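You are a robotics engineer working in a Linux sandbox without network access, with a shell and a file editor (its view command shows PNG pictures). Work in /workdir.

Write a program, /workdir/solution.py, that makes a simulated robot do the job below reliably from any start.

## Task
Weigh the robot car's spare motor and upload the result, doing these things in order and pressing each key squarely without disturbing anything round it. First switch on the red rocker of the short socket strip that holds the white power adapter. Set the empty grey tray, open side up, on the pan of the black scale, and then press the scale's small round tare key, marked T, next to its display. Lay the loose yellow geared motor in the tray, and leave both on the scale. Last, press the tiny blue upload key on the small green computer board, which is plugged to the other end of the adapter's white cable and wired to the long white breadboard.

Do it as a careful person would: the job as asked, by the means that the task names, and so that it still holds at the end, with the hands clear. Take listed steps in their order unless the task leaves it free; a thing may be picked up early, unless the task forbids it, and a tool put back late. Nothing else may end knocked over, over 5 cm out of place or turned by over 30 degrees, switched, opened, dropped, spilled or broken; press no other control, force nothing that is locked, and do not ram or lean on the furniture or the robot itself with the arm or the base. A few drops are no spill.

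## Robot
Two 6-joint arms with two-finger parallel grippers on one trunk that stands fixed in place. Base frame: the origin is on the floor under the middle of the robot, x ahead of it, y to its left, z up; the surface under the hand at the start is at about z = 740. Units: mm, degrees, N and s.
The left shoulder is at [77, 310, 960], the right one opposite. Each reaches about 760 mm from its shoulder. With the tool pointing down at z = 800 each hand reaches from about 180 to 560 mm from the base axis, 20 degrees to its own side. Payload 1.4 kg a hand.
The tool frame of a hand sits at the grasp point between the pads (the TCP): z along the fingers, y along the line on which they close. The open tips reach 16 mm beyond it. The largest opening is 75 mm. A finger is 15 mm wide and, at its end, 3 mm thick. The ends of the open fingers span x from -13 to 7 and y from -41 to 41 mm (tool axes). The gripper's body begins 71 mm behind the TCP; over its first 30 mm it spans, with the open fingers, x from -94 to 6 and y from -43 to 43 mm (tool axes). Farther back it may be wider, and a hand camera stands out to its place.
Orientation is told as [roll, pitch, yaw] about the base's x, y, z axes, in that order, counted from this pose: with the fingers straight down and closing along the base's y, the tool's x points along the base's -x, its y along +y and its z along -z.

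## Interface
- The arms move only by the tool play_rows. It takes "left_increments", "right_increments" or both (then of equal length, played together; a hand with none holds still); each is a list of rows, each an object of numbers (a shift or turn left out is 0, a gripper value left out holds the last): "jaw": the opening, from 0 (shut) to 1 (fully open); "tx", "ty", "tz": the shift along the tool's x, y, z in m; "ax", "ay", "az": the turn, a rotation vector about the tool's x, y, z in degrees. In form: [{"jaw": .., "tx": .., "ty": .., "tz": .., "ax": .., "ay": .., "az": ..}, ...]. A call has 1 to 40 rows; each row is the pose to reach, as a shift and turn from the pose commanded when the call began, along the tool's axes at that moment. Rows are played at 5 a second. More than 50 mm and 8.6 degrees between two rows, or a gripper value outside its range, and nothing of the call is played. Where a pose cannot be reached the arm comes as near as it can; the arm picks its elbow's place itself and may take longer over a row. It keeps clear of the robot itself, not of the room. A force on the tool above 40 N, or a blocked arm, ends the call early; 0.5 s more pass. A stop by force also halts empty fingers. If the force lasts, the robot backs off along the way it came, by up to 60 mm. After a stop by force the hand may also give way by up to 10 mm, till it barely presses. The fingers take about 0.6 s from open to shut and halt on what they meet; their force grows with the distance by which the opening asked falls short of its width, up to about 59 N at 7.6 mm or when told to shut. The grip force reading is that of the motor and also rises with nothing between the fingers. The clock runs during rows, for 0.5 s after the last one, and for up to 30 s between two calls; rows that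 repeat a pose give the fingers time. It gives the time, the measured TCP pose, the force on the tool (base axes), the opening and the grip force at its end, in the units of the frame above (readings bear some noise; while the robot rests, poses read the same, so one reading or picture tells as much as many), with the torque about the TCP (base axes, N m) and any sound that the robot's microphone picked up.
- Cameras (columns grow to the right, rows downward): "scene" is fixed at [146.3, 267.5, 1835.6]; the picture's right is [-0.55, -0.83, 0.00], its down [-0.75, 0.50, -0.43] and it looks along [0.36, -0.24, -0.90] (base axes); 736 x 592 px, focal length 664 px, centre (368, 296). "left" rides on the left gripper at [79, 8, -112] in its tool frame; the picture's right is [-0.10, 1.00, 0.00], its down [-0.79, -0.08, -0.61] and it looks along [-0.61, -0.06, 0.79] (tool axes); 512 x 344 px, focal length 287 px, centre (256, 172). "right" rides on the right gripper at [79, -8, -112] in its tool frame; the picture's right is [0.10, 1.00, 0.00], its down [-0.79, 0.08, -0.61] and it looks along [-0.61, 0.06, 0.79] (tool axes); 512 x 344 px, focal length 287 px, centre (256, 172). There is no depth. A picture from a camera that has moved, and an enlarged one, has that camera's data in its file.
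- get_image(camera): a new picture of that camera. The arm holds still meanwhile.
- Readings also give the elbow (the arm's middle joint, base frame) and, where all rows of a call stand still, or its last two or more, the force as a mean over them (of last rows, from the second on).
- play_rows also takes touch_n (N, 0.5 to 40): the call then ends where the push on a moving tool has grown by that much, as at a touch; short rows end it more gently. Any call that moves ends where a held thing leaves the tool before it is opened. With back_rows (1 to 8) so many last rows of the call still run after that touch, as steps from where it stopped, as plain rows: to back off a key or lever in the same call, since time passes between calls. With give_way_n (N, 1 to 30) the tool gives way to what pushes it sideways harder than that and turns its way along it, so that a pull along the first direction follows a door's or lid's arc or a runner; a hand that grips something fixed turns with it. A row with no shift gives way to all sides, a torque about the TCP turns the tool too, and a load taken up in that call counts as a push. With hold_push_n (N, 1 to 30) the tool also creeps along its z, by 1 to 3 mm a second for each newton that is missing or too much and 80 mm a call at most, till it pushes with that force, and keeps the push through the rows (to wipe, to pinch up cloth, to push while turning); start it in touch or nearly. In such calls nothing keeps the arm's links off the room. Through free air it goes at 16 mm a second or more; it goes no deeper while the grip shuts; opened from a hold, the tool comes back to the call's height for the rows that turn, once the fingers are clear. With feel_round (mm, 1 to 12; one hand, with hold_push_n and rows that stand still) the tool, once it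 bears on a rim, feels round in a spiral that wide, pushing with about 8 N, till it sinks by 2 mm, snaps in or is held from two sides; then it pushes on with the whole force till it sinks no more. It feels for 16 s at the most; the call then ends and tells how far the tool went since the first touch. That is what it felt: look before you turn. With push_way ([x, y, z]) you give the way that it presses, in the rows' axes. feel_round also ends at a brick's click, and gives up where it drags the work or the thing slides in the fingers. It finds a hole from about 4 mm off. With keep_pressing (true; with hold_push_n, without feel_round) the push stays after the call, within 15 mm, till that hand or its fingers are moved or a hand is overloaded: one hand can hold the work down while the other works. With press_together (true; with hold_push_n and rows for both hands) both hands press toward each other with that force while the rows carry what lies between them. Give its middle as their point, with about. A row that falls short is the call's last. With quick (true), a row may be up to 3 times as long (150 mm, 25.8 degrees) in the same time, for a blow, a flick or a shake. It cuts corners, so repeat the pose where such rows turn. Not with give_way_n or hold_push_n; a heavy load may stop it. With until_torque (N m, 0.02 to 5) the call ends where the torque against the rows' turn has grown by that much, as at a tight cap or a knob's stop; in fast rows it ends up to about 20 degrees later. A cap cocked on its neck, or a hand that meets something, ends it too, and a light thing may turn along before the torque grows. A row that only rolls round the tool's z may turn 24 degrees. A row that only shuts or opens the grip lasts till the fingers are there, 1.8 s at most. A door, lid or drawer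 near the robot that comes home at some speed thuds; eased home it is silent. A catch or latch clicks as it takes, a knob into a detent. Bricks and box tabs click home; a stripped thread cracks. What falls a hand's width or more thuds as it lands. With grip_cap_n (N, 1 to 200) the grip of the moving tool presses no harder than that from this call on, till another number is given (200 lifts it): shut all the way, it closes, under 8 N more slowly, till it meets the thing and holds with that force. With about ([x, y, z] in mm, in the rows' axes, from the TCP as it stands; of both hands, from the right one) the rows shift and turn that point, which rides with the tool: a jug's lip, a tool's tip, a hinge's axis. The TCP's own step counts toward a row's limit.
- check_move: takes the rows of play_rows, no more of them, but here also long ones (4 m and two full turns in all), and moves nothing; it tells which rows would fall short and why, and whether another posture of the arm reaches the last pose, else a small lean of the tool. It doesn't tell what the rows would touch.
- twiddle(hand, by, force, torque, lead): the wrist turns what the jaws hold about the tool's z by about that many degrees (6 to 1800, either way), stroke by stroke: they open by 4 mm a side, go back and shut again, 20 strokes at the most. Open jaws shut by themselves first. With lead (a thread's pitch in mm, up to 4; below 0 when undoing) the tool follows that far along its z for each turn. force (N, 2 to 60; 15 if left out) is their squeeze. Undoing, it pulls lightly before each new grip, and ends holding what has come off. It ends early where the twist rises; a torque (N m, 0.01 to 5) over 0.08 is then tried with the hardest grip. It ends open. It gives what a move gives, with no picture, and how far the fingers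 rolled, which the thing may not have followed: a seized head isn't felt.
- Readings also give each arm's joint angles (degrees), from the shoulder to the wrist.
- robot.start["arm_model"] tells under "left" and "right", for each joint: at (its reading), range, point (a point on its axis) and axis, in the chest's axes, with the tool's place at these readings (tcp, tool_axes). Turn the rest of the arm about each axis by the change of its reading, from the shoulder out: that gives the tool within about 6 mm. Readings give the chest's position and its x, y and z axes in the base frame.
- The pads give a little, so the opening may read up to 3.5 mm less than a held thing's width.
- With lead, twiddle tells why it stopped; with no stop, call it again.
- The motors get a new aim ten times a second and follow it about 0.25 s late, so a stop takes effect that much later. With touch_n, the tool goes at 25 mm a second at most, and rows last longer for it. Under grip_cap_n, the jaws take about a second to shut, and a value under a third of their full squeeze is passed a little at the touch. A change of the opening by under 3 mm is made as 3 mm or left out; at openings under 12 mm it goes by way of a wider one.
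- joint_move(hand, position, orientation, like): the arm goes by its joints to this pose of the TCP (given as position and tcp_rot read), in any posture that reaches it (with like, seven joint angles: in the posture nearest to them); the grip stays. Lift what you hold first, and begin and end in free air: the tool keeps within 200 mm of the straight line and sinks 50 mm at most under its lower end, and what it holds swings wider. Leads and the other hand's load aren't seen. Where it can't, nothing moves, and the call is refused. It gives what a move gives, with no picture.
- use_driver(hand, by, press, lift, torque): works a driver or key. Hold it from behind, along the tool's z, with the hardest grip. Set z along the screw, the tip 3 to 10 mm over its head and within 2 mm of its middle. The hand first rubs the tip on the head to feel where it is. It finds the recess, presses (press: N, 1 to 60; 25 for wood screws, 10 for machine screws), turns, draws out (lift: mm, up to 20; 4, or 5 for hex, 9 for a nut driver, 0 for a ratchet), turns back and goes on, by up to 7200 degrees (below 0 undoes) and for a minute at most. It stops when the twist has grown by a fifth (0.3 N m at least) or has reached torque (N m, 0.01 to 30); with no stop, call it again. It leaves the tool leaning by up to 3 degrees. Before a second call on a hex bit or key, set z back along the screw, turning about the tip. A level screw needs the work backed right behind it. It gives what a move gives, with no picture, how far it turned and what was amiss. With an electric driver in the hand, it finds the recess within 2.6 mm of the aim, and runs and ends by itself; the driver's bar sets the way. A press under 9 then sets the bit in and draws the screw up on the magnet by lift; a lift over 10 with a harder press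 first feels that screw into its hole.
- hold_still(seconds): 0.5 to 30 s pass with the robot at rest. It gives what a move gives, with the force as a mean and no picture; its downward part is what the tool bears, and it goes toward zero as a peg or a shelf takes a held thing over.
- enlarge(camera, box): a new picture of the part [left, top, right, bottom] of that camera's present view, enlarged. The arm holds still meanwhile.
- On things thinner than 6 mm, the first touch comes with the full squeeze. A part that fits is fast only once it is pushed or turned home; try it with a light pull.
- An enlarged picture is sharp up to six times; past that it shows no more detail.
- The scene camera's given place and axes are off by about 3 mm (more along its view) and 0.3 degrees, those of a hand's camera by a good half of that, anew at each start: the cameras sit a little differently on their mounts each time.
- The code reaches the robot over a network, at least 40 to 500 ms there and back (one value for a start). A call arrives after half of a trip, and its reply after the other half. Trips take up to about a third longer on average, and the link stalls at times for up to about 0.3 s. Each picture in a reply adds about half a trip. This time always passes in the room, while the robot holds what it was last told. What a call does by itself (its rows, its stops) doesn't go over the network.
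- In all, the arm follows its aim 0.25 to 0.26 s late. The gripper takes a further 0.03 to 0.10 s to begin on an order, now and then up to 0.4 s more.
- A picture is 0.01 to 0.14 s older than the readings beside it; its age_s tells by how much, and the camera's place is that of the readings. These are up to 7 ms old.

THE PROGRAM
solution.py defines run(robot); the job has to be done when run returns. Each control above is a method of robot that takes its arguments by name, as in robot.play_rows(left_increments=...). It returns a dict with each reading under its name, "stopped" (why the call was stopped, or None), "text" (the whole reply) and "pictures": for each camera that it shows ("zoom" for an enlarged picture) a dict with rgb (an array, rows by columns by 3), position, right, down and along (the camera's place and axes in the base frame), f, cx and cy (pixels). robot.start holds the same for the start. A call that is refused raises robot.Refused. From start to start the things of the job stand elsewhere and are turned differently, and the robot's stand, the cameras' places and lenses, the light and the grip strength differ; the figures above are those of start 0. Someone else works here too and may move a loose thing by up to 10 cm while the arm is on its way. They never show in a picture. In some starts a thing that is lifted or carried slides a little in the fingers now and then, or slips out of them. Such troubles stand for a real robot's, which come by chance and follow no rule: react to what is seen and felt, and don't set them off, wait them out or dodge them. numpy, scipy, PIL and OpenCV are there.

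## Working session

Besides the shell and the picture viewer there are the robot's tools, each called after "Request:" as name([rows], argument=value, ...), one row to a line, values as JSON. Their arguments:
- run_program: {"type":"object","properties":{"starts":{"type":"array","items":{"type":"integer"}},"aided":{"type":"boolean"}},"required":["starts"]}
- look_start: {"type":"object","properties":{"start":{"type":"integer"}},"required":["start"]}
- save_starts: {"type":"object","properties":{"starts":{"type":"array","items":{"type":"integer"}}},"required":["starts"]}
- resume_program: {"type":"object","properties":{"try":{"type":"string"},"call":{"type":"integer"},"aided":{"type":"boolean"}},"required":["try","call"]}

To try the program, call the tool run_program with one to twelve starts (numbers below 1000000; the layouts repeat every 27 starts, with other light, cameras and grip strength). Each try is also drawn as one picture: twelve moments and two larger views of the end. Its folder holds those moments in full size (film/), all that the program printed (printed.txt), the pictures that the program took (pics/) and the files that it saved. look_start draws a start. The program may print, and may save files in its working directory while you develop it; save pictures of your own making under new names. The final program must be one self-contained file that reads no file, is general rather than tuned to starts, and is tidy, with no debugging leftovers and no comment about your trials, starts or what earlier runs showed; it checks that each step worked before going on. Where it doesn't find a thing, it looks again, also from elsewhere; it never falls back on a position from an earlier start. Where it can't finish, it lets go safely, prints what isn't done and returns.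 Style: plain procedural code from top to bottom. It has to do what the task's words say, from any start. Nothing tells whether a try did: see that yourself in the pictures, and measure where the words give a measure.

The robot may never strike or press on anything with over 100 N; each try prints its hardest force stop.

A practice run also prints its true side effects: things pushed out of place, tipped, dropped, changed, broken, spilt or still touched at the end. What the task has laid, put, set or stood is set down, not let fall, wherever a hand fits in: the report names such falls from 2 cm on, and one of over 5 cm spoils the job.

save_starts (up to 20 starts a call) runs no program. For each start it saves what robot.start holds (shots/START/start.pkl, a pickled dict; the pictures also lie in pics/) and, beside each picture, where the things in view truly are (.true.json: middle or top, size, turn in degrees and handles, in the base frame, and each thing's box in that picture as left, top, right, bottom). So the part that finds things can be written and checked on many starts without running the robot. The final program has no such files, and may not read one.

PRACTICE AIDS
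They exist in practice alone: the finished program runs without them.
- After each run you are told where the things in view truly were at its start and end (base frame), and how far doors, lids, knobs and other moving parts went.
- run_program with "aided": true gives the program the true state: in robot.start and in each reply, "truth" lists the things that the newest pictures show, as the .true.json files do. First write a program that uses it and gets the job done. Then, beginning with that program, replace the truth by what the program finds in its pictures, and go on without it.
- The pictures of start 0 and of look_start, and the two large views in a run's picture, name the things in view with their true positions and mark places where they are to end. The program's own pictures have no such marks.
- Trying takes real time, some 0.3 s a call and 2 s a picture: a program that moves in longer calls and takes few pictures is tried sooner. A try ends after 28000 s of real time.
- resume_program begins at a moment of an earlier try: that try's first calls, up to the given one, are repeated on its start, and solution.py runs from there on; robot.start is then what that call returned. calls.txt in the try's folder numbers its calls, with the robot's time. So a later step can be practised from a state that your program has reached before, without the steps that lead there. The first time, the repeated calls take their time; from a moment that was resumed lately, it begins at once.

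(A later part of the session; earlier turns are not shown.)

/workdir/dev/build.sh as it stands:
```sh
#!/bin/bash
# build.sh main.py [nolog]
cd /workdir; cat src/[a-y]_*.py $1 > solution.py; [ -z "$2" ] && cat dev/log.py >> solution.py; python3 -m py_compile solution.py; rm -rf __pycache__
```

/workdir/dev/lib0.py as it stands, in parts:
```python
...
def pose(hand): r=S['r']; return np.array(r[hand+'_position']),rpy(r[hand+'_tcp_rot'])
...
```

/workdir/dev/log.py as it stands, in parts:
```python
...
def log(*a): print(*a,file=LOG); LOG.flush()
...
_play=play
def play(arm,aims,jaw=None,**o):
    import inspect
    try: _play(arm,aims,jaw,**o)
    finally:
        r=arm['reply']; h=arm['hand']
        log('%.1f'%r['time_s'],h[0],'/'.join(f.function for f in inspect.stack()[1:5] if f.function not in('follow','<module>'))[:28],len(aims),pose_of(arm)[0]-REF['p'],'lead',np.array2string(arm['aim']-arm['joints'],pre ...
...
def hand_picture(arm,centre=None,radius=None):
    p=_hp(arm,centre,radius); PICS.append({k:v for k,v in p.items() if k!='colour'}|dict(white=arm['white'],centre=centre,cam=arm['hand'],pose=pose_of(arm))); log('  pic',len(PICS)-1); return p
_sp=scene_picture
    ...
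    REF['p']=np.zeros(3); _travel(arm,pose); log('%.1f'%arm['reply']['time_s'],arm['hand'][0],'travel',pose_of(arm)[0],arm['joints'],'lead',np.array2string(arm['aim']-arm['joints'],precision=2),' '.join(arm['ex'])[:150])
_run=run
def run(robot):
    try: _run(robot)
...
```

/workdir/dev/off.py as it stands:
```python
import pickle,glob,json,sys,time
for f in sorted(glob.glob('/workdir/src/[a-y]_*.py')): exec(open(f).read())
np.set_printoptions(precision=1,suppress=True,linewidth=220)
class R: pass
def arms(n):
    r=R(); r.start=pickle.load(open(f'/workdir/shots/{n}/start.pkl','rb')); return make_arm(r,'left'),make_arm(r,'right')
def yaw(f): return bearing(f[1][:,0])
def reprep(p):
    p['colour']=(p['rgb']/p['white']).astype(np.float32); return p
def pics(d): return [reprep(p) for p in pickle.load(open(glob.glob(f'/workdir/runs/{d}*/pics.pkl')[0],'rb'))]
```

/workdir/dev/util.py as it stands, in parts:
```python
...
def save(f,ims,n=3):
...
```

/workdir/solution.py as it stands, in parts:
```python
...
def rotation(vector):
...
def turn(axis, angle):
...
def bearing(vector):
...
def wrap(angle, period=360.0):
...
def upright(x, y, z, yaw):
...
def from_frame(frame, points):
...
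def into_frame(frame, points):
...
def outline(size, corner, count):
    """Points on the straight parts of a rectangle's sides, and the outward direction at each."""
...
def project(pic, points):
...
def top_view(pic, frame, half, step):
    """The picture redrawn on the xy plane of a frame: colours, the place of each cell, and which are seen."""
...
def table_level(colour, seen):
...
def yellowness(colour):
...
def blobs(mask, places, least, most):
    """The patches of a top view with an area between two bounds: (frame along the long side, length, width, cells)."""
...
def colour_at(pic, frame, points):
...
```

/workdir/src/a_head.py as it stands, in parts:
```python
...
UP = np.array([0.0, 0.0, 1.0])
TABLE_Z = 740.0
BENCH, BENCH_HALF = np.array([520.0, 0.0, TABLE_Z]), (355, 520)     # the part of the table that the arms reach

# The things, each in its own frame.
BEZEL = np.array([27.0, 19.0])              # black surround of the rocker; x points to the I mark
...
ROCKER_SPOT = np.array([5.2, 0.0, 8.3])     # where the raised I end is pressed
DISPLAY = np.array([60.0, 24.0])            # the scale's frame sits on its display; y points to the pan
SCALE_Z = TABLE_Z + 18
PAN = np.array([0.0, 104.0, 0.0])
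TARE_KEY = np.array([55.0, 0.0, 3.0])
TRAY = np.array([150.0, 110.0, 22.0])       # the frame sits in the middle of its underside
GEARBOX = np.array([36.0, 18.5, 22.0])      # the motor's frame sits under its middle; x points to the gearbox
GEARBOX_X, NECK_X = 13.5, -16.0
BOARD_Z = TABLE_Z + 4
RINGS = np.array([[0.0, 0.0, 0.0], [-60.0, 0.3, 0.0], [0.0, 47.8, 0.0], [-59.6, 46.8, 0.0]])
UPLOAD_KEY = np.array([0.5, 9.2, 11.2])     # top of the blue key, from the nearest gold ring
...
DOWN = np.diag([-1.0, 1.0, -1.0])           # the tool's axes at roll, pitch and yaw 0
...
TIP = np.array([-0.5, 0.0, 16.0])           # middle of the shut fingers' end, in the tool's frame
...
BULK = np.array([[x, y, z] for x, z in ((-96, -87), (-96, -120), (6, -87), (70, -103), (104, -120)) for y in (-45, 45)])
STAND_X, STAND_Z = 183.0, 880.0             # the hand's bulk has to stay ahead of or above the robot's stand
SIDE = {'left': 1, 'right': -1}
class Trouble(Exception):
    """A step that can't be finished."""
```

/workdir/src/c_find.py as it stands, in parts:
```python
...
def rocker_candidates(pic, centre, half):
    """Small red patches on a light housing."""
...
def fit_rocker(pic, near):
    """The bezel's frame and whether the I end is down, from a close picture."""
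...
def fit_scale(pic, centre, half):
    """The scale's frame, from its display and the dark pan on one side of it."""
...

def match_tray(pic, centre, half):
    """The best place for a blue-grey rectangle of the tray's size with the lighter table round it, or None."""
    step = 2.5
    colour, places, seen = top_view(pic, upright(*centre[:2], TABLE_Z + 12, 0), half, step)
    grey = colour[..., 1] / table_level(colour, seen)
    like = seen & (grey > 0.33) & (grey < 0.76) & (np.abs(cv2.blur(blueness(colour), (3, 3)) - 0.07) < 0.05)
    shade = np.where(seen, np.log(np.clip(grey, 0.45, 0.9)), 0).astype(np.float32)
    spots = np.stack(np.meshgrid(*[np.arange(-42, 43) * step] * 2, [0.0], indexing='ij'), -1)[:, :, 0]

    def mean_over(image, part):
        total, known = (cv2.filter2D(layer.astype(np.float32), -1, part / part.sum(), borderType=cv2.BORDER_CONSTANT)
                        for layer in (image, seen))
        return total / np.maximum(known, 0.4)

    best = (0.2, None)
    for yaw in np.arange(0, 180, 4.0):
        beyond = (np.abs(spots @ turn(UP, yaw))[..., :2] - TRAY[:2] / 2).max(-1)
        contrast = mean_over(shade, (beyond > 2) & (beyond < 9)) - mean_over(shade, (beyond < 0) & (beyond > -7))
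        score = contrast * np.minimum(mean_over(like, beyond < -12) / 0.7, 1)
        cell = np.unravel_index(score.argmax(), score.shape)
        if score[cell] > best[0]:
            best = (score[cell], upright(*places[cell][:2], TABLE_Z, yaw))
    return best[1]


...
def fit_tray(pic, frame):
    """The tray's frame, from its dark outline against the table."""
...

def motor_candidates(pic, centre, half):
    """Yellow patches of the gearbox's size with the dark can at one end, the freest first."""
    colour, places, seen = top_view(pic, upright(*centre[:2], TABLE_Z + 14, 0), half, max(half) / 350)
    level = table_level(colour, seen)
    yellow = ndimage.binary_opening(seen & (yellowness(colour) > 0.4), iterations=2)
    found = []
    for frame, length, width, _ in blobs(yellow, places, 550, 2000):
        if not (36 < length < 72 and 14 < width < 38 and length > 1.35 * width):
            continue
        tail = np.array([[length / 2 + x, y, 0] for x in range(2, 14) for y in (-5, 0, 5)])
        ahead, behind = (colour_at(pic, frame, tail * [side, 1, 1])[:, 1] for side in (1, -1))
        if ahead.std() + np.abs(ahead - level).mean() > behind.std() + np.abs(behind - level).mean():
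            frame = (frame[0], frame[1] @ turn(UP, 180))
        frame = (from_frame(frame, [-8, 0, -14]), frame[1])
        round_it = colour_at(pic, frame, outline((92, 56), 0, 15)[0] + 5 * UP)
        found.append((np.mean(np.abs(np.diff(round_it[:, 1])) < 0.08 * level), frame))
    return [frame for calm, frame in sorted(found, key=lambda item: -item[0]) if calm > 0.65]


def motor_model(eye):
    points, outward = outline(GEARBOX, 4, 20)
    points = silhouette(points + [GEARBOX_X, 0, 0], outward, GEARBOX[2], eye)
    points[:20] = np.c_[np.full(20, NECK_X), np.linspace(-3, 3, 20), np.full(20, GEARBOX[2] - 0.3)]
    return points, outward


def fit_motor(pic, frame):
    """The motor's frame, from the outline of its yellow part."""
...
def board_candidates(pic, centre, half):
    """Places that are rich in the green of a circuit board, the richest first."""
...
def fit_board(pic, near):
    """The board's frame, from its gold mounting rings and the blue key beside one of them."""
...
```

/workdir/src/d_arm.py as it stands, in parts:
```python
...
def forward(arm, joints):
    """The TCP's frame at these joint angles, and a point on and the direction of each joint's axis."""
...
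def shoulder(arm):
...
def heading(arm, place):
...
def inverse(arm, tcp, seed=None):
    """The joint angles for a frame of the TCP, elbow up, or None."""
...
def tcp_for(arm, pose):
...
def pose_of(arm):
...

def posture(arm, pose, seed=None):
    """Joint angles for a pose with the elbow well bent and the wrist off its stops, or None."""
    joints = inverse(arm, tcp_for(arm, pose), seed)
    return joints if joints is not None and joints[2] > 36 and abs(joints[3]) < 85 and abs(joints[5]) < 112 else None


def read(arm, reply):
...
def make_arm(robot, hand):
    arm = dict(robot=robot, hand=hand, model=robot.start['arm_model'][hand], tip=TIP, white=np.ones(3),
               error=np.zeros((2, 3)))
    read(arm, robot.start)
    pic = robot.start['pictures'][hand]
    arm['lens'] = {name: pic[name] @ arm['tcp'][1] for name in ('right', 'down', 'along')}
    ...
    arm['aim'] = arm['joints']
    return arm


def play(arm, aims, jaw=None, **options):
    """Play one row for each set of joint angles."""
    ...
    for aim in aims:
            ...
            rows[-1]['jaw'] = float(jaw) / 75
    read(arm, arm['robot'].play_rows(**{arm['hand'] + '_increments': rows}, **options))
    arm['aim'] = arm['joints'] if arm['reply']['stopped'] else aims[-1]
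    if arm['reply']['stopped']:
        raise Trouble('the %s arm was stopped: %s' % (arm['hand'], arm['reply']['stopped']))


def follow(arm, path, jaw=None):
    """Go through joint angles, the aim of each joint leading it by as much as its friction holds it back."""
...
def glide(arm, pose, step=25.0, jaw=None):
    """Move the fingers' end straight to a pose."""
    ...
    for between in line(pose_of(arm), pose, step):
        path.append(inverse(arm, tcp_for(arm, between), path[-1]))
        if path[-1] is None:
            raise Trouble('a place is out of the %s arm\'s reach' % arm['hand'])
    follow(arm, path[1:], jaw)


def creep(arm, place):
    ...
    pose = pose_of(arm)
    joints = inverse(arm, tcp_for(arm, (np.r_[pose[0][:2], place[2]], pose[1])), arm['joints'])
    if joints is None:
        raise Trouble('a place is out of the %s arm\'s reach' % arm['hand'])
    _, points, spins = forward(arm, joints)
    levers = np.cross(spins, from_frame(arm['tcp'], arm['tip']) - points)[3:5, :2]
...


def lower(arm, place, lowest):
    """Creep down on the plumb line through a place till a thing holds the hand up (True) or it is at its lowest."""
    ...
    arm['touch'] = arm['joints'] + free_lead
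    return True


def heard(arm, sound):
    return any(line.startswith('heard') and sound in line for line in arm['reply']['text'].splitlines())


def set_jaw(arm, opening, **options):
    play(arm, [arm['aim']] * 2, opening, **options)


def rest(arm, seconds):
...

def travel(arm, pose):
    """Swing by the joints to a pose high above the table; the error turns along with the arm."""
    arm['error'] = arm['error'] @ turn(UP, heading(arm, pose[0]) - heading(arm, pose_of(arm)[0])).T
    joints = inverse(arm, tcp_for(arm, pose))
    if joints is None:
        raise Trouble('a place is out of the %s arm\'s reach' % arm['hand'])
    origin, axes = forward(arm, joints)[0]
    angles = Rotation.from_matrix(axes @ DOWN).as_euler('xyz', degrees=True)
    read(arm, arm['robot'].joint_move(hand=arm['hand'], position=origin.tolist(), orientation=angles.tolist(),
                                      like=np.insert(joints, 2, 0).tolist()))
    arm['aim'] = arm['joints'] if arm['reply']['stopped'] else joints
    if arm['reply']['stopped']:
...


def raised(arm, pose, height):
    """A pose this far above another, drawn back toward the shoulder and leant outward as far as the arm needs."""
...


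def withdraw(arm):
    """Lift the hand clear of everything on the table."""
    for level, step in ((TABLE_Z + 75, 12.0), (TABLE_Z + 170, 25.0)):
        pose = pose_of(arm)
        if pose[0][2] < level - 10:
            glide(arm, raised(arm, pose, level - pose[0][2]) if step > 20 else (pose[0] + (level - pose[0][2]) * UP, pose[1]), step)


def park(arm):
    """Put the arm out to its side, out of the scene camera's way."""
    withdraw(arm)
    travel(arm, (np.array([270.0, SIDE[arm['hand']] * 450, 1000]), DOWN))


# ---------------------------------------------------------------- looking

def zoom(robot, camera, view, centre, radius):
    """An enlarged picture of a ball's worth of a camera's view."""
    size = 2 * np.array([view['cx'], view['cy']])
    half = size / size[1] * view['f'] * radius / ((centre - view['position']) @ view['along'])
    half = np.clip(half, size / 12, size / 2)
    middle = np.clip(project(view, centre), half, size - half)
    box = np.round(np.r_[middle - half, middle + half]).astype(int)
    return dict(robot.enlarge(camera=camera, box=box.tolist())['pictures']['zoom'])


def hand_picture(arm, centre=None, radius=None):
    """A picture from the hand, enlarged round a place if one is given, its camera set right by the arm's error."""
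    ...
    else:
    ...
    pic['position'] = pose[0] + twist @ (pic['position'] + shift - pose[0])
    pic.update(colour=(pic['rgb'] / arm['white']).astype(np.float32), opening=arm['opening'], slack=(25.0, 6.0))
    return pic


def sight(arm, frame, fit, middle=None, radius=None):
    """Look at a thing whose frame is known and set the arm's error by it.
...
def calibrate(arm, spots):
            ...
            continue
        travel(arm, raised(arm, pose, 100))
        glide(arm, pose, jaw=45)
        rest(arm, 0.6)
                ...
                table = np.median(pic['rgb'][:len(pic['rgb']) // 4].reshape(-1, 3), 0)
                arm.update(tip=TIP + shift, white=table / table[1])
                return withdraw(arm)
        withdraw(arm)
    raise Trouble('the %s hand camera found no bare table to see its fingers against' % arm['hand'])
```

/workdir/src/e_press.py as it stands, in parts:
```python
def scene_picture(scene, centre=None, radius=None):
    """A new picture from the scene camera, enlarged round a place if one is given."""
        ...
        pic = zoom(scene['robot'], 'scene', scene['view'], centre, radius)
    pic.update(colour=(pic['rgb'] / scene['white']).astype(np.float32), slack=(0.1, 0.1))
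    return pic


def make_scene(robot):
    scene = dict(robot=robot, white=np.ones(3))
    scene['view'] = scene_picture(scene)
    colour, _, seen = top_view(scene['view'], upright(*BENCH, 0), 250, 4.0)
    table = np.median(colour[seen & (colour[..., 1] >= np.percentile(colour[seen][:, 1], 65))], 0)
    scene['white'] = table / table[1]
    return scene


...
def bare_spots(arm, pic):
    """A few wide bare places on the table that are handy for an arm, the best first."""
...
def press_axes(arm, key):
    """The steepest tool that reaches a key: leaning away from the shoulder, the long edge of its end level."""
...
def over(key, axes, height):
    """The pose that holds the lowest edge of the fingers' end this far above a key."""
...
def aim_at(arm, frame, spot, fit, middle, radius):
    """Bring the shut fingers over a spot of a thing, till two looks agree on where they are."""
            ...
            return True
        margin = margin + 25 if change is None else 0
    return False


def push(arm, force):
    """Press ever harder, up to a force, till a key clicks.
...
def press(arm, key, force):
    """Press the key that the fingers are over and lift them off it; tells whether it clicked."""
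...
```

```bash
cd /workdir; python3 - <<'EOF'
def sub(path, old, new, count=1):
    s=open(path).read(); assert old in s, (path, old); open(path,'w').write(s.replace(old,new,count))
def cut(path, a, b, new):
    s=open(path).read(); i=s.index(a); j=s.index(b,i) if b else len(s); open(path,'w').write(s[:i]+new+s[j:])

# head
sub('src/a_head.py', """# The things, each in its own frame.""", """WORK, WORK_HALF = np.array([430.0, 0.0, TABLE_Z]), (275, 450)       # the part of it where they can take things
STEPS = dict(power='switch on the socket strip', tray='set the tray on the pan', tare='tare the scale',
             motor='lay the motor in the tray', upload='press the upload key')

# The things, each in its own frame.""")
sub('src/a_head.py', "the arms reach\n\nWORK", "the arms reach\nWORK")
sub('src/a_head.py', "PAN = np.array([0.0, 104.0, 0.0])\n", "SCALE_MIDDLE, SCALE_SIZE = np.array([0.0, 86.0, 0.0]), np.array([160.0, 208.0])\nPAN = np.array([0.0, 104.0, 0.0])\n")
sub('src/a_head.py', "GEARBOX_X, NECK_X = 13.5, -16.0\n", "GEARBOX_X, NECK_X = 13.5, -16.0\nMOTOR_SIZE = np.array([68.0, 19.0])\n")

# find
sub('src/c_find.py', "upright(*centre[:2], TABLE_Z + 12, 0), half, step)", "upright(*centre + 12 * UP, 0), half, step)")
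sub('src/c_find.py', "upright(*places[cell][:2], TABLE_Z, yaw))", "upright(*places[cell] - 12 * UP, yaw))")
sub('src/c_find.py', "def match_tray(", '''def shows_zero(pic, scale):
    """Whether the display's text is as short as one digit and the unit, from a close picture."""
    grey = top_view(pic, scale, DISPLAY / 2 - 4, 0.25)[0][..., 1]
    inked = np.flatnonzero((grey < 0.6 * np.percentile(grey, 85)).sum(1) > 8)
    return len(inked) > 0 and np.ptp(inked) * 0.25 < 33


def off_scale(scale, place):
    """The level way from the nearest point of the scale's top to a place."""
    local = into_frame(scale, place)[:2] - SCALE_MIDDLE[:2]
    return scale[1][:, :2] @ (local - np.clip(local, -SCALE_SIZE / 2, SCALE_SIZE / 2))


def hide_scale(pic, bare, scale):
    """A scene picture in which all that still looks like the bare scale is painted like the table."""
    level = table_level(*top_view(pic, scale, 250, 5.0)[::2])
    changed = np.abs(cv2.blur(pic['colour'] - bare['colour'], (2, 2))).max(-1) > 0.1 * level
    rim = outline(SCALE_SIZE + 10, 0, 2)[0] + SCALE_MIDDLE
    corners = project(pic, from_frame(scale, np.vstack([rim, rim + (TABLE_Z - SCALE_Z) * UP]))).astype(np.int32)
    hidden = cv2.fillConvexPoly(np.zeros(changed.shape, np.uint8), cv2.convexHull(corners), 1) > 0
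    hidden &= ~ndimage.binary_closing(changed, iterations=3)
    return dict(pic, colour=np.where(hidden[..., None], level, pic['colour']).astype(np.float32))


def match_tray(''')
cut('src/c_find.py', 'def motor_candidates', 'def motor_model', '''def motor_candidates(pic, centre, half):
    """Yellow patches of the gearbox's size with the can at one end, the freest first."""
    colour, places, seen = top_view(pic, upright(*centre + 14 * UP, 0), half, max(half) / 350)
    yellow = ndimage.binary_opening(seen & (yellowness(colour) > 0.4), iterations=2)
    found = []
    for frame, length, width, _ in blobs(yellow, places, 550, 2000):
        if not (36 < length < 72 and 14 < width < 38 and length > 1.35 * width):
            continue
        round_it = colour_at(pic, frame, outline((108, 56), 0, 15)[0] - 9 * UP)[:, 1]
        tail = np.array([[length / 2 + x, y, 0] for x in range(2, 18) for y in (-5, 0, 5)])
        ahead, behind = (colour_at(pic, frame, tail * [side, 1, 1])[:, 1] - np.median(round_it) for side in (1, -1))
        if ahead.std() + np.abs(ahead).mean() > behind.std() + np.abs(behind).mean():
            frame = (frame[0], frame[1] @ turn(UP, 180))
        found.append((np.mean(np.abs(np.diff(round_it)) < 0.08 * table_level(colour, seen)),
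                      (from_frame(frame, [-8, 0, -14]), frame[1])))
    return [frame for calm, frame in sorted(found, key=lambda item: -item[0]) if calm > 0.5]


''')

# arm
cut('src/d_arm.py', 'def travel', 'def raised', '''def travel(arm, pose):
    """Swing by the joints to a pose high above the table."""
    joints = reach(arm, pose)
    origin, axes = forward(arm, joints)[0]
    angles = Rotation.from_matrix(axes @ DOWN).as_euler('xyz', degrees=True)
    reply = arm['robot'].joint_move(hand=arm['hand'], position=origin.tolist(), orientation=angles.tolist(),
                                    like=np.insert(joints, 2, 0).tolist())
    arrive(arm, reply, joints)


''')
cut('src/d_arm.py', 'def withdraw', '# ---------------------------------------------------------------- looking', '''def withdraw(arm):
    """Lift the hand clear of everything on the table, at first straight up."""
    tip, axes = pose_of(arm)
    if tip[2] < TABLE_Z + 60:
        glide(arm, (np.r_[tip[:2], TABLE_Z + 75], axes), 12.0)
    if tip[2] < TABLE_Z + 150:
        glide(arm, aloft(arm, (tip, axes)))


def go_over(arm, pose):
    withdraw(arm)
    travel(arm, aloft(arm, pose))


def park(arm):
    """Put the arm out to its side, out of the scene camera's way."""
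    place = np.array([270.0, SIDE[arm['hand']] * 450, 1000])
    if np.linalg.norm(arm['tcp'][0] - place) > 60:
        withdraw(arm)
        travel(arm, (place + arm['error'][0], rotation(arm['error'][1]) @ DOWN))


def nearest(arms, place):
    return min(arms, key=lambda arm: np.linalg.norm(shoulder(arm) - place))


''')
sub('src/d_arm.py', 'def withdraw', '''def aloft(arm, pose):
    return raised(arm, pose, max(0.0, TABLE_Z + 175 - pose[0][2]))


def withdraw''')
sub('src/d_arm.py', '''def posture(''', '''def reach(arm, pose, seed=None):
    joints = inverse(arm, tcp_for(arm, pose), seed)
    if joints is None:
        raise Trouble('a place is out of the %s arm\\'s reach' % arm['hand'])
    return joints


def posture(''')
sub('src/d_arm.py', '''    read(arm, arm['robot'].play_rows(**{arm['hand'] + '_increments': rows}, **options))
    arm['aim'] = arm['joints'] if arm['reply']['stopped'] else aims[-1]
    if arm['reply']['stopped']:
        raise Trouble('the %s arm was stopped: %s' % (arm['hand'], arm['reply']['stopped']))
''', '''    arrive(arm, arm['robot'].play_rows(**{arm['hand'] + '_increments': rows}), aims[-1])
''')
sub('src/d_arm.py', '''def play(arm, aims, jaw=None, **options):''', '''def arrive(arm, reply, aim):
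    read(arm, reply)
    arm['aim'] = arm['joints'] if reply['stopped'] else aim
    if reply['stopped']:
        raise Trouble('the %s arm was stopped: %s' % (arm['hand'], reply['stopped']))


def play(arm, aims, jaw=None):''')
sub('src/d_arm.py', '''def set_jaw(arm, opening, **options):
    play(arm, [arm['aim']] * 2, opening, **options)''', '''def set_jaw(arm, opening):
    play(arm, [arm['aim']] * 2, opening)''')
sub('src/d_arm.py', '''        path.append(inverse(arm, tcp_for(arm, between), path[-1]))
        if path[-1] is None:
            raise Trouble('a place is out of the %s arm\\'s reach' % arm['hand'])
''', '''        path.append(reach(arm, between, path[-1]))
''')
sub('src/d_arm.py', '''    joints = inverse(arm, tcp_for(arm, (np.r_[pose[0][:2], place[2]], pose[1])), arm['joints'])
    if joints is None:
        raise Trouble('a place is out of the %s arm\\'s reach' % arm['hand'])
''', '''    joints = reach(arm, (np.r_[pose[0][:2], place[2]], pose[1]), arm['joints'])
''')
sub('src/d_arm.py', "error=np.zeros((2, 3)))", "error=np.zeros((2, 3)), calibrated=False, holding=False)")
sub('src/d_arm.py', "opening=arm['opening'], slack=(25.0, 6.0))", "opening=arm['opening'], slack=(25.0, 6.0),\n               owner=arm)")
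sub('src/d_arm.py', "        travel(arm, raised(arm, pose, 100))\n", "        go_over(arm, pose)\n")
sub('src/d_arm.py', """white=table / table[1])
                return withdraw(arm)
        withdraw(arm)
""", """white=table / table[1], calibrated=True)
                return
""")
sub('src/e_press.py', "slack=(0.1, 0.1))", "slack=(0.1, 0.1), owner=scene)")
sub('src/e_press.py', '''        withdraw(arm)
        travel(arm, raised(arm, over(key, press_axes(arm, key), 0), 165))
''', '''        go_over(arm, over(key, press_axes(arm, key), 0))
''')
sub('src/e_press.py', '''def make_scene(robot):
    scene = dict(robot=robot, white=np.ones(3))
    scene['view'] = scene_picture(scene)
    colour, _, seen = top_view(scene['view'], upright(*BENCH, 0), 250, 4.0)
    table = np.median(colour[seen & (colour[..., 1] >= np.percentile(colour[seen][:, 1], 65))], 0)
    scene['white'] = table / table[1]
    return scene
''', '''def enlarged(pic, centre, radius):
    """A closer picture from the camera that took a picture."""
    return (hand_picture if 'opening' in pic else scene_picture)(pic['owner'], centre, radius)


def make_scene(robot):
    view = dict(robot.start['pictures']['scene'])
    view['colour'] = view['rgb'].astype(np.float32)
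    colour, _, seen = top_view(view, upright(*BENCH, 0), 250, 4.0)
    table = np.median(colour[seen & (colour[..., 1] >= np.percentile(colour[seen][:, 1], 65))], 0)
    return dict(robot=robot, view=view, white=table / table[1], scale=None)
''')
EOF
cat > src/f_carry.py <<'EOF'
# ---------------------------------------------------------------- moving things
# A hold is the hand's pose in the frame of the thing that it grips.

def held_pose(frame, hold, height=0.0):
    return from_frame(frame, hold[0]) + height * UP, frame[1] @ hold[1]


def holds_at(place, yaw):
    """Holds that close across a direction, either way round, upright or pitched along it; each with its cost."""
    return [(abs(pitch) / 12, (np.array(place, float), turn(UP, yaw + side) @ turn([0, 1, 0], pitch) @ DOWN))
            for side in (0, 180) for pitch in (0, 12, -12, 24, -24)]


def finger_cost(pic, level, pose, sides, opening):
    """A cost for poses at which a finger would come down close to some other thing."""
    spots = [[x, side * (opening / 2 + y), 0] for side in sides for x in (-12, 0, 12) for y in (2, 12)]
    colour = colour_at(pic, (pose[0] + 8 * UP, pose[1]), spots)
    return 6 * np.mean((colour[:, 1] < 0.45 * level) | (yellowness(colour) > 0.3))


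def usable(arm, pose):
    """Whether the arm reaches a pose with ease and the hand keeps off the robot's stand there."""
    bulk = from_frame(pose, BULK)
    return not np.any((bulk[:, 0] < STAND_X) & (bulk[:, 2] < STAND_Z)) and posture(arm, pose) is not None


def carry_frames(start, goal, spin, clearance, shares):
    """A thing's frames on the straight way to above a goal, level and at the height that clearance(place) gives."""
    places = start[0] + np.outer(shares, goal[0] - start[0])
    return [upright(*place[:2], clearance(place), bearing(start[1][:, 0]) + share * spin)
            for place, share in zip(places, shares)]


def plan_move(arm, start, holds, goals, clearance):
    """The cheapest hold and goal for which the whole way is usable, and the thing's turn on the way."""
    options = []
    for hold_cost, hold in holds:
        grasp = held_pose(start, hold)
        if not (usable(arm, grasp) and usable(arm, held_pose(start, hold, 45))):
            continue
        for goal_cost, goal in goals:
            place = held_pose(goal, hold)
            swings = [heading(arm, pose[0]) for pose in (grasp, place)]
            rolls = [wrap(bearing(pose[1][:, 1]) - 90 - swing) for pose, swing in zip((grasp, place), swings)]
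            rough = swings[1] + rolls[1] - swings[0] - rolls[0]
            spin = rough + wrap(bearing(goal[1][:, 0]) - bearing(start[1][:, 0]) - rough)
            if abs(rolls[1]) < 115:
                options.append((hold_cost + goal_cost + abs(spin) / 150 + (abs(rolls[0]) > 100), hold, goal, spin))
    for _, hold, goal, spin in sorted(options, key=lambda option: option[0]):
        way = carry_frames(start, goal, spin, clearance, np.linspace(1, 0, 9)) + [goal]
        if all(usable(arm, held_pose(frame, hold)) for frame in way):
            return hold, goal, spin
    raise Trouble('the %s arm has no way to take a thing to its place' % arm['hand'])


def viewpoint(axes, centre, distance, slant):
    """The pose from which the hand camera sees a place at a distance and at an angle to the fingers."""
    return centre - axes @ (LENS - TIP + distance * turn([0, -1, 0], slant)[:, 2]), axes


def approach(arm, pose, jaw, frame, fit, middle, radius):
    """Look at a thing from a pose till a look agrees with what was known before; False if none does."""
    go_over(arm, pose)
    misses = 0
    for _ in range(5):
        glide(arm, raised(arm, pose, 0), jaw=jaw)
        change = sight(arm, frame, fit, middle, radius + 30 * misses)
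        if change is not None and change < 5:
            return True
        misses += change is None
        if misses > 2:
            break
    return False


def sight_scale(arm, scale):
    """Set the arm's error near the pan by a look at the display."""
    swing = heading(arm, scale[0])
    axes = turn(UP, swing + np.clip(wrap(bearing(-scale[1][:, 1]) - swing), -75, 75)) @ DOWN
    if not approach(arm, viewpoint(axes, scale[0], 270, 41), 0, scale, refit_scale, np.zeros(3), 60):
        raise Trouble('the %s hand camera did not find the scale\'s display' % arm['hand'])
    arm['error at scale'] = arm['error']


def grip(arm, grasp, opening, least, most):
    """Come down round a thing and shut the fingers on a width between two bounds."""
    glide(arm, (grasp[0] + 45 * UP, grasp[1]), 18.0, opening)
    glide(arm, (grasp[0] + 28 * UP, grasp[1]), 8.0)
    if lower(arm, grasp[0], grasp[0][2]):
        play(arm, [arm['touch']])
        if pose_of(arm)[0][2] > grasp[0][2] + 8:
            raise Trouble('the fingers came down on something')
    arm['holding'] = True
    set_jaw(arm, 0)
    if not least < arm['opening'] < most:
        set_jaw(arm, opening)
        arm['holding'] = False
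        raise Trouble('the fingers did not shut on what was expected')


def carry(arm, start, hold, goal, spin, clearance):
    """Lift what the hand holds and take it to above a goal on the scale."""
    count = int(max(np.linalg.norm(goal[0] - start[0]) / 9, abs(spin) / 3.5)) + 2
    shares = (1 - np.cos(np.linspace(0, np.pi, count + 1))) / 2
    frames, first_error = carry_frames(start, goal, spin, clearance, shares), arm['error']
    for _ in range(2):
        glide(arm, held_pose(frames[0], hold), 8.0)
    path = [arm['joints']]
    for share, frame in zip(shares[1:], frames[1:]):
        arm['error'] = first_error + share * (arm['error at scale'] - first_error)
        path.append(reach(arm, held_pose(frame, hold), path[-1]))
    for first in range(1, len(path), 12):
        follow(arm, path[first:first + 12])


def set_down(arm, place):
    """Lower what the hand holds till it stands, let go of it and lift the fingers straight out."""
    if lower(arm, place, min(place[2] - 25, TABLE_Z)):
        play(arm, [arm['touch']] * 2)
    for opening in arm['opening'] + np.array([6, 18]):
        set_jaw(arm, min(opening, 75))
    arm['holding'] = False
    glide(arm, (pose_of(arm)[0] + 40 * UP, pose_of(arm)[1]), 8.0)


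def let_go(arm):
    """Set down whatever the hand may still hold, right where it is."""
    if arm['holding']:
        rest(arm, 1.0)
        if arm['opening'] > 0.7:
            set_down(arm, pose_of(arm)[0])
        arm['holding'] = False


def move_tray(arm, pic, tray, scale):
    """Take the tray by a wall and set it on the pan, its long side along the scale's front."""
    level, holds = table_level(*top_view(pic, tray, 250, 5.0)[::2]), []
    for wall, yaw in ((TRAY[0] / 2, 0), (TRAY[1] / 2, 90), (TRAY[0] / 2, 180), (TRAY[1] / 2, 270)):
        for aside in (0, 20, -20):
            for cost, hold in holds_at(turn(UP, yaw) @ [wall - 1.5, aside, 6], yaw + 90):
                outer = np.sign(hold[1][:, 1] @ turn(UP, yaw)[:, 0])
                holds.append((cost + abs(aside) / 8 + finger_cost(pic, level, held_pose(tray, hold), [outer], 30), hold))
    goals = [(abs(askew) / 8, (from_frame(scale, PAN), scale[1] @ turn(UP, yaw + askew)))
             for yaw in (0, 180) for askew in (0, 10, -10, 20, -20)]

    def clearance(place):
        return SCALE_Z + 18

    sight_scale(arm, scale)
    hold, goal, spin = plan_move(arm, tray, holds, goals, clearance)
    grasp = held_pose(tray, hold)
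    if tray[0][2] > TABLE_Z:
        go_over(arm, grasp)
    else:
        centre = tray[0] + 0.7 * grasp[1][:, 1] * ((grasp[0] - tray[0]) @ grasp[1][:, 1])
        if not approach(arm, viewpoint(grasp[1], centre, 280, 26), 30, tray, refit_tray, 11 * UP, 200):
            raise Trouble('the tray is not where it was seen')
    grip(arm, grasp, 30, 0.7, 6)
    carry(arm, tray, hold, goal, spin, clearance)
    set_down(arm, held_pose(goal, hold)[0])


def move_motor(arm, pic, motor, tray):
    """Take the motor by its gearbox and lay it in the tray."""
    level = table_level(*top_view(pic, motor, 250, 5.0)[::2])
    holds = [(cost + finger_cost(pic, level, held_pose(motor, hold), [1, -1], 40), hold)
             for cost, hold in holds_at([4, 0, 5], 0)]
    inward = tray[1][:, 0] * np.sign((shoulder(arm) - tray[0]) @ tray[1][:, 0])
    goals = [(shift / 30, upright(*(tray[0] + shift * inward + 2 * UP), yaw))
             for shift in (0, 12, 22) for yaw in range(0, 360, 15)]

    def clearance(place):
        beyond = np.max(np.abs(into_frame(tray, place)[:2]) - TRAY[:2] / 2)
        return np.interp(beyond, [45, 85], [tray[0][2] + TRAY[2] + 12, SCALE_Z + 14])

    arm['error'] = arm['error at scale']
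    hold, goal, spin = plan_move(arm, motor, holds, goals, clearance)
    grasp = held_pose(motor, hold)
    if not approach(arm, viewpoint(grasp[1], motor[0], 205, 26), 40, motor, refit_motor, 11 * UP, 55):
        raise Trouble('the motor is not where it was seen')
    grip(arm, grasp, 40, 14, 24)
    carry(arm, motor, hold, goal, spin, clearance)
    set_down(arm, held_pose(goal, hold)[0])


def refit_rocker(pic, frame):
    return fit_rocker(pic, frame[0])[0]


def refit_scale(pic, frame):
    return fit_scale(pic, frame[0], (90, 90))


def refit_board(pic, frame):
    return fit_board(pic, from_frame(frame, RINGS.mean(0)))


def refit_tray(pic, frame):
    rough = match_tray(pic, frame[0], (150, 150))
    if rough is None:
        return None
    yaw = bearing(frame[1][:, 0])
    return fit_tray(dict(pic, slack=(10.0, 1.0)), upright(*rough[0], yaw + wrap(bearing(rough[1][:, 0]) - yaw, 180)))


def refit_motor(pic, frame):
    for rough in motor_candidates(pic, frame[0], (70, 70)):
        return fit_motor(dict(pic, slack=(10.0, 1.5)), rough)
    return None


EOF
python3 - <<'EOF'
s=open('/workdir/src/a_head.py').read()
s=s.replace("BULK =","LENS = np.array([79.0, 0.0, -112.0])        # about where the hand camera is\nBULK =")
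open('/workdir/src/a_head.py','w').write(s)
EOF
cat > src/z_run.py <<'EOF'
# ---------------------------------------------------------------- the job
# Each find_ function looks round a centre in a picture and gives a thing's frame, or None.

def find_rocker(scene, pic, centre, half):
    for rough in rocker_candidates(pic, centre, half)[:4]:
        frame = refit_rocker(enlarged(pic, rough[0], 60), rough)
        if frame is not None:
            return frame
    return None


def find_scale(scene, pic, centre, half):
    return fit_scale(pic, centre, half)


def find_board(scene, pic, centre, half):
    for near in board_candidates(pic, centre, half)[:5]:
        frame = fit_board(enlarged(pic, near, 85), near)
        if frame is not None:
            return frame
    return None


def find_tray(scene, pic, centre, half):
    """The tray stands on the table or on the scale, or leans from one to the other."""
    if pic['owner'] is scene:
        pic = hide_scale(pic, scene['bare'], scene['scale'])
    tray = match_tray(pic, centre, half)
    if tray is None:
        return None
    way = off_scale(scene['scale'], tray[0])
    gap = np.linalg.norm(way)
    if gap == 0:
        return match_tray(pic, np.r_[tray[0][:2], SCALE_Z], (130, 130))
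    extent = np.abs(way @ tray[1])[:2] @ TRAY[:2] / 2 / gap
    if gap > extent:
        return tray
    slope = (SCALE_Z - TABLE_Z) / (gap + extent)
    tray = match_tray(pic, tray[0] + slope * extent * UP, (130, 130))
    return tray and (tray[0], turn(np.cross(UP, way), np.degrees(slope)) @ tray[1])


def find_motor(scene, pic, centre, half):
    for motor in motor_candidates(pic, centre, half):
        if not off_scale(scene['scale'], motor[0]).any():
            centre = np.r_[motor[0][:2], SCALE_Z + 2]
            return next(iter(motor_candidates(enlarged(pic, centre, 90), centre, (80, 80))), None)
        return motor
    return None


def ready(arms, pic, place):
    """The arm for a place, with its camera set up."""
    arm = nearest(arms, place)
    if not arm['calibrated']:
        calibrate(arm, bare_spots(arm, pic))
    return arm


def search(arms, pic, name, find, centre, half):
    """A thing's frame.  If the scene picture doesn't show it, the hands look over the table place by place."""
    scene = pic['owner']
    frame = find(scene, pic, centre, half)
    lookouts = [centre + [x * half[0], y * half[1], 0] for y in (-0.6, -0.2, 0.2, 0.6) for x in (-0.5, 0.0, 0.5)]
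    while frame is None and lookouts:
        place = lookouts.pop(0)
        arm = ready(arms, pic, place)
        for other in arms:
            if other is not arm:
                park(other)
        go_over(arm, viewpoint(turn(UP, heading(arm, place)) @ DOWN, place, 400, 40))
        set_jaw(arm, 75)
        rest(arm, 0.7)
        frame = find(scene, hand_picture(arm), place, (170, 170))
    for arm in arms:
        park(arm)
    if frame is None:
        raise Trouble('the %s was not found' % name)
    return frame


def switch_on(arms, pic):
    rocker = search(arms, pic, 'red rocker', find_rocker, BENCH, BENCH_HALF)
    arm = ready(arms, pic, rocker[0])
    aim_at(arm, rocker, ROCKER_SPOT, refit_rocker, np.zeros(3), 20)
    clicked = press(arm, from_frame(rocker, ROCKER_SPOT), 1.5 * rocker[1][:, 0] - 5 * UP)
    rest(arm, 0.6)
    seen, is_on = fit_rocker(hand_picture(arm, rocker[0], 25), rocker[0])
    return clicked if seen is None else is_on


def tare(arm, scene):
    scale = scene['scale']
    aim_at(arm, scale, TARE_KEY, refit_scale, np.array([12.0, 0, 0]), 42)
    clicked = press(arm, from_frame(scale, TARE_KEY), -5 * UP)
    park(arm)
    return clicked and shows_zero(scene_picture(scene, scale[0], 50), scale)


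def upload(arms, pic):
    board = search(arms, pic, 'computer board', find_board, BENCH, BENCH_HALF)
    arm = ready(arms, pic, board[0])
    aim_at(arm, board, UPLOAD_KEY, refit_board, RINGS.mean(0), 42)
    return press(arm, from_frame(board, UPLOAD_KEY), -5 * UP)


def next_step(arms, scene, done):
    """See how things stand and do the first step that is left; done tells which steps hold."""
    pic = scene_picture(scene)
    scale = search(arms, pic, 'scale', find_scale, BENCH, BENCH_HALF)
    if scene['scale'] is None or np.linalg.norm(scale[0] - scene['scale'][0]) > 8:
        scene.update(scale=scale, bare=pic)
    if not done['power']:
        done['power'] = switch_on(arms, pic)
        return
    scale = scene['scale']
    tray = search(arms, pic, 'tray', find_tray, WORK, WORK_HALF)
    motor = search(arms, pic, 'motor', find_motor, WORK, WORK_HALF)
    in_tray = np.all(np.abs(into_frame(tray, from_frame(motor, outline(MOTOR_SIZE, 3, 2)[0]))[:, :2]) < TRAY[:2] / 2)
    done['tray'] = np.linalg.norm(tray[0] - from_frame(scale, PAN)) < 18
    done['tare'] &= done['tray'] or in_tray
    done['motor'] = done['tare'] and in_tray
    done['upload'] &= done['tray'] and done['motor']
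    arm = ready(arms, pic, scale[0])
    if not done['tray']:
        move_tray(arm, pic, tray, scale)
    elif not done['tare']:
        done['tare'] = tare(arm, scene)
    elif not done['motor']:
        move_motor(arm, pic, motor, tray)
    elif not done['upload']:
        if shows_zero(scene_picture(scene, scale[0], 50), scale):
            raise Trouble('the scale shows no weight')
        done['upload'] = upload(arms, pic)


def clear(arms):
    """Empty the hands and put both arms out of the way; tells whether that worked."""
    try:
        for arm in arms:
            let_go(arm)
            park(arm)
    except (Trouble, arms[0]['robot'].Refused) as trouble:
        print('Trouble:', trouble)
        return False
    return True


def run(robot):
    arms = [make_arm(robot, hand) for hand in SIDE]
    scene = make_scene(robot)
    done = dict.fromkeys(STEPS, False)
    for _ in range(16):
        if not clear(arms):
            continue
        if all(done.values()):
            print('The motor is weighed and the result uploaded.')
            return
        try:
            next_step(arms, scene, done)
        except (Trouble, robot.Refused) as trouble:
            print('Trouble:', trouble)
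    clear(arms)
    print('Not done:', '; '.join(words for step, words in STEPS.items() if not done[step]))
EOF
python3 - <<'EOF'
def sub(path, old, new, count=1):
    s=open(path).read(); assert old in s, (path, old); open(path,'w').write(s.replace(old,new,count))
sub('/workdir/src/e_press.py', """< 7:
            return True
        margin = margin + 25 if change is None else 0
    return False
""", """< 7:
            return
        margin = margin + 25 if change is None else 0
    raise Trouble('the %s hand camera got no steady sight of a key' % arm['hand'])
""")
s=open('/workdir/dev/log.py').read()
s=s.replace("def play(arm,aims,jaw=None,**o):","def play(arm,aims,jaw=None):").replace("_play(arm,aims,jaw,**o)","_play(arm,aims,jaw)")
s=s.replace("if k!='colour'","if k not in('colour','owner')")
s=s.replace("_run=run\n","""_search=search
def search(arms,pic,name,*a):
    f=_search(arms,pic,name,*a); log('  FOUND',name,f[0],'%.0f'%bearing(f[1][:,0])); return f
_cal=calibrate
def calibrate(arm,spots):
    _cal(arm,spots); log('  TIP',arm['hand'],arm['tip'])
_ns=next_step
def next_step(arms,scene,done):
    log('STEP',''.join(str(int(v)) for v in done.values()))
    try: _ns(arms,scene,done)
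    except Exception as e: log('TROUBLE',e); raise
_run=run
""")
open('/workdir/dev/log.py','w').write(s)
EOF
dev/build.sh src/z_run.py; wc -l solution.py; python3 -m pyflakes solution.py 2>&1 | head
```

```text
1303 solution.py
python3.13: No module named pyflakes
```

```bash
cd /workdir/dev; cat > t16.py <<'EOF'
exec(open('/workdir/dev/off.py').read()); exec(open('/workdir/src/z_run.py').read())
P=pics('013'); bare=P[1]; scale=fit_scale(bare,BENCH,BENCH_HALF); print(scale[0],yaw(scale))
scene=dict(scale=scale,bare=bare)
ims=[]
for i in (13,18,24):
    p=P[i]; p['owner']=scene; t=time.time(); tr=find_tray(scene,p,WORK,WORK_HALF); print(i,tr[0],yaw(tr),time.time()-t,[ (m[0],yaw(m)) for m in motor_candidates(p,WORK,WORK_HALF)])
    ims.append(cv2.resize(hide_scale(p,bare,scale)['colour'].clip(0,255).astype(np.uint8)[150:400,280:530],None,fx=2,fy=2))
from util import save; save('a.png',ims,3)
print(shows_zero(P[19],scale),shows_zero(P[18],scale),shows_zero(P[24],scale))
EOF
python3 t16.py
```

```text
[ 540.6 -145.6  758. ] 0.021325194019812546
13 [312.5  50.  740. ] 140.0 0.9445652961730957 [(array([ 311.8, -213.1,  740. ]), np.float64(-26.565006256103516))]
18 [540. -40. 758.] 0.0 1.1790051460266113 [(array([ 311.8, -213.1,  740. ]), np.float64(-26.565006256103516))]
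24 [540. -40. 758.] 0.0 1.299867868423462 [(array([ 311.5, -212.9,  740. ]), np.float64(-26.565006256103516))]
False False True
```

View /workdir/dev/a.png

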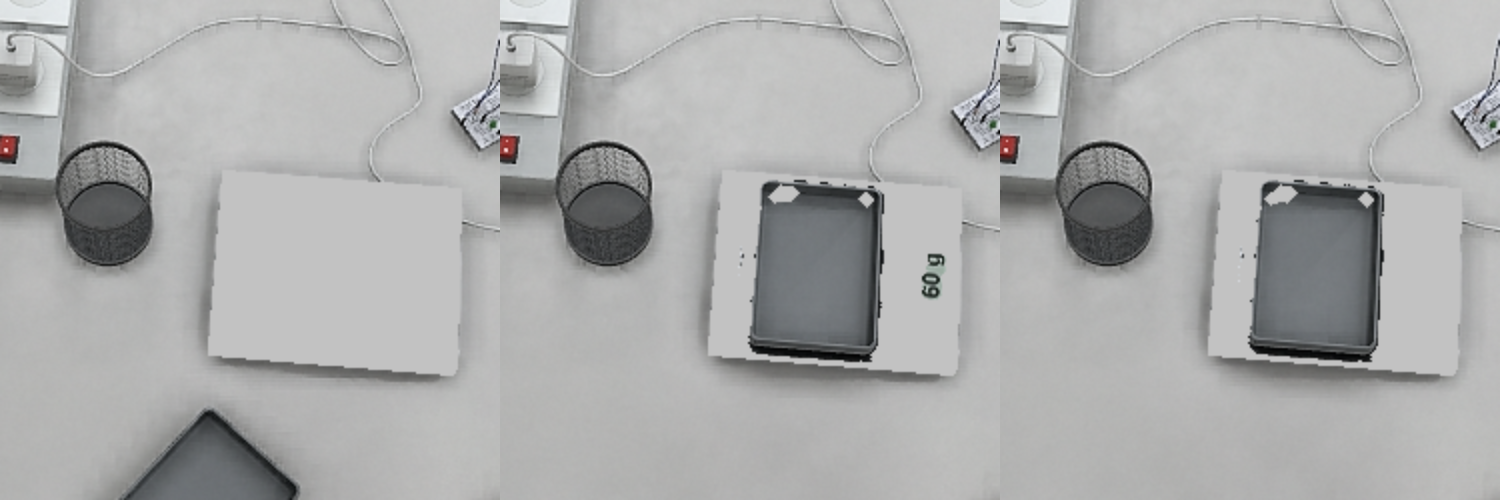

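```bash
cd /workdir; sed -i 's/hidden &= ~ndimage.binary_closing(changed, iterations=3)/hidden \&= ~ndimage.binary_fill_holes(ndimage.binary_closing(changed, iterations=3))/' src/c_find.py; dev/build.sh src/z_run.py
```

```text
(no output)
```

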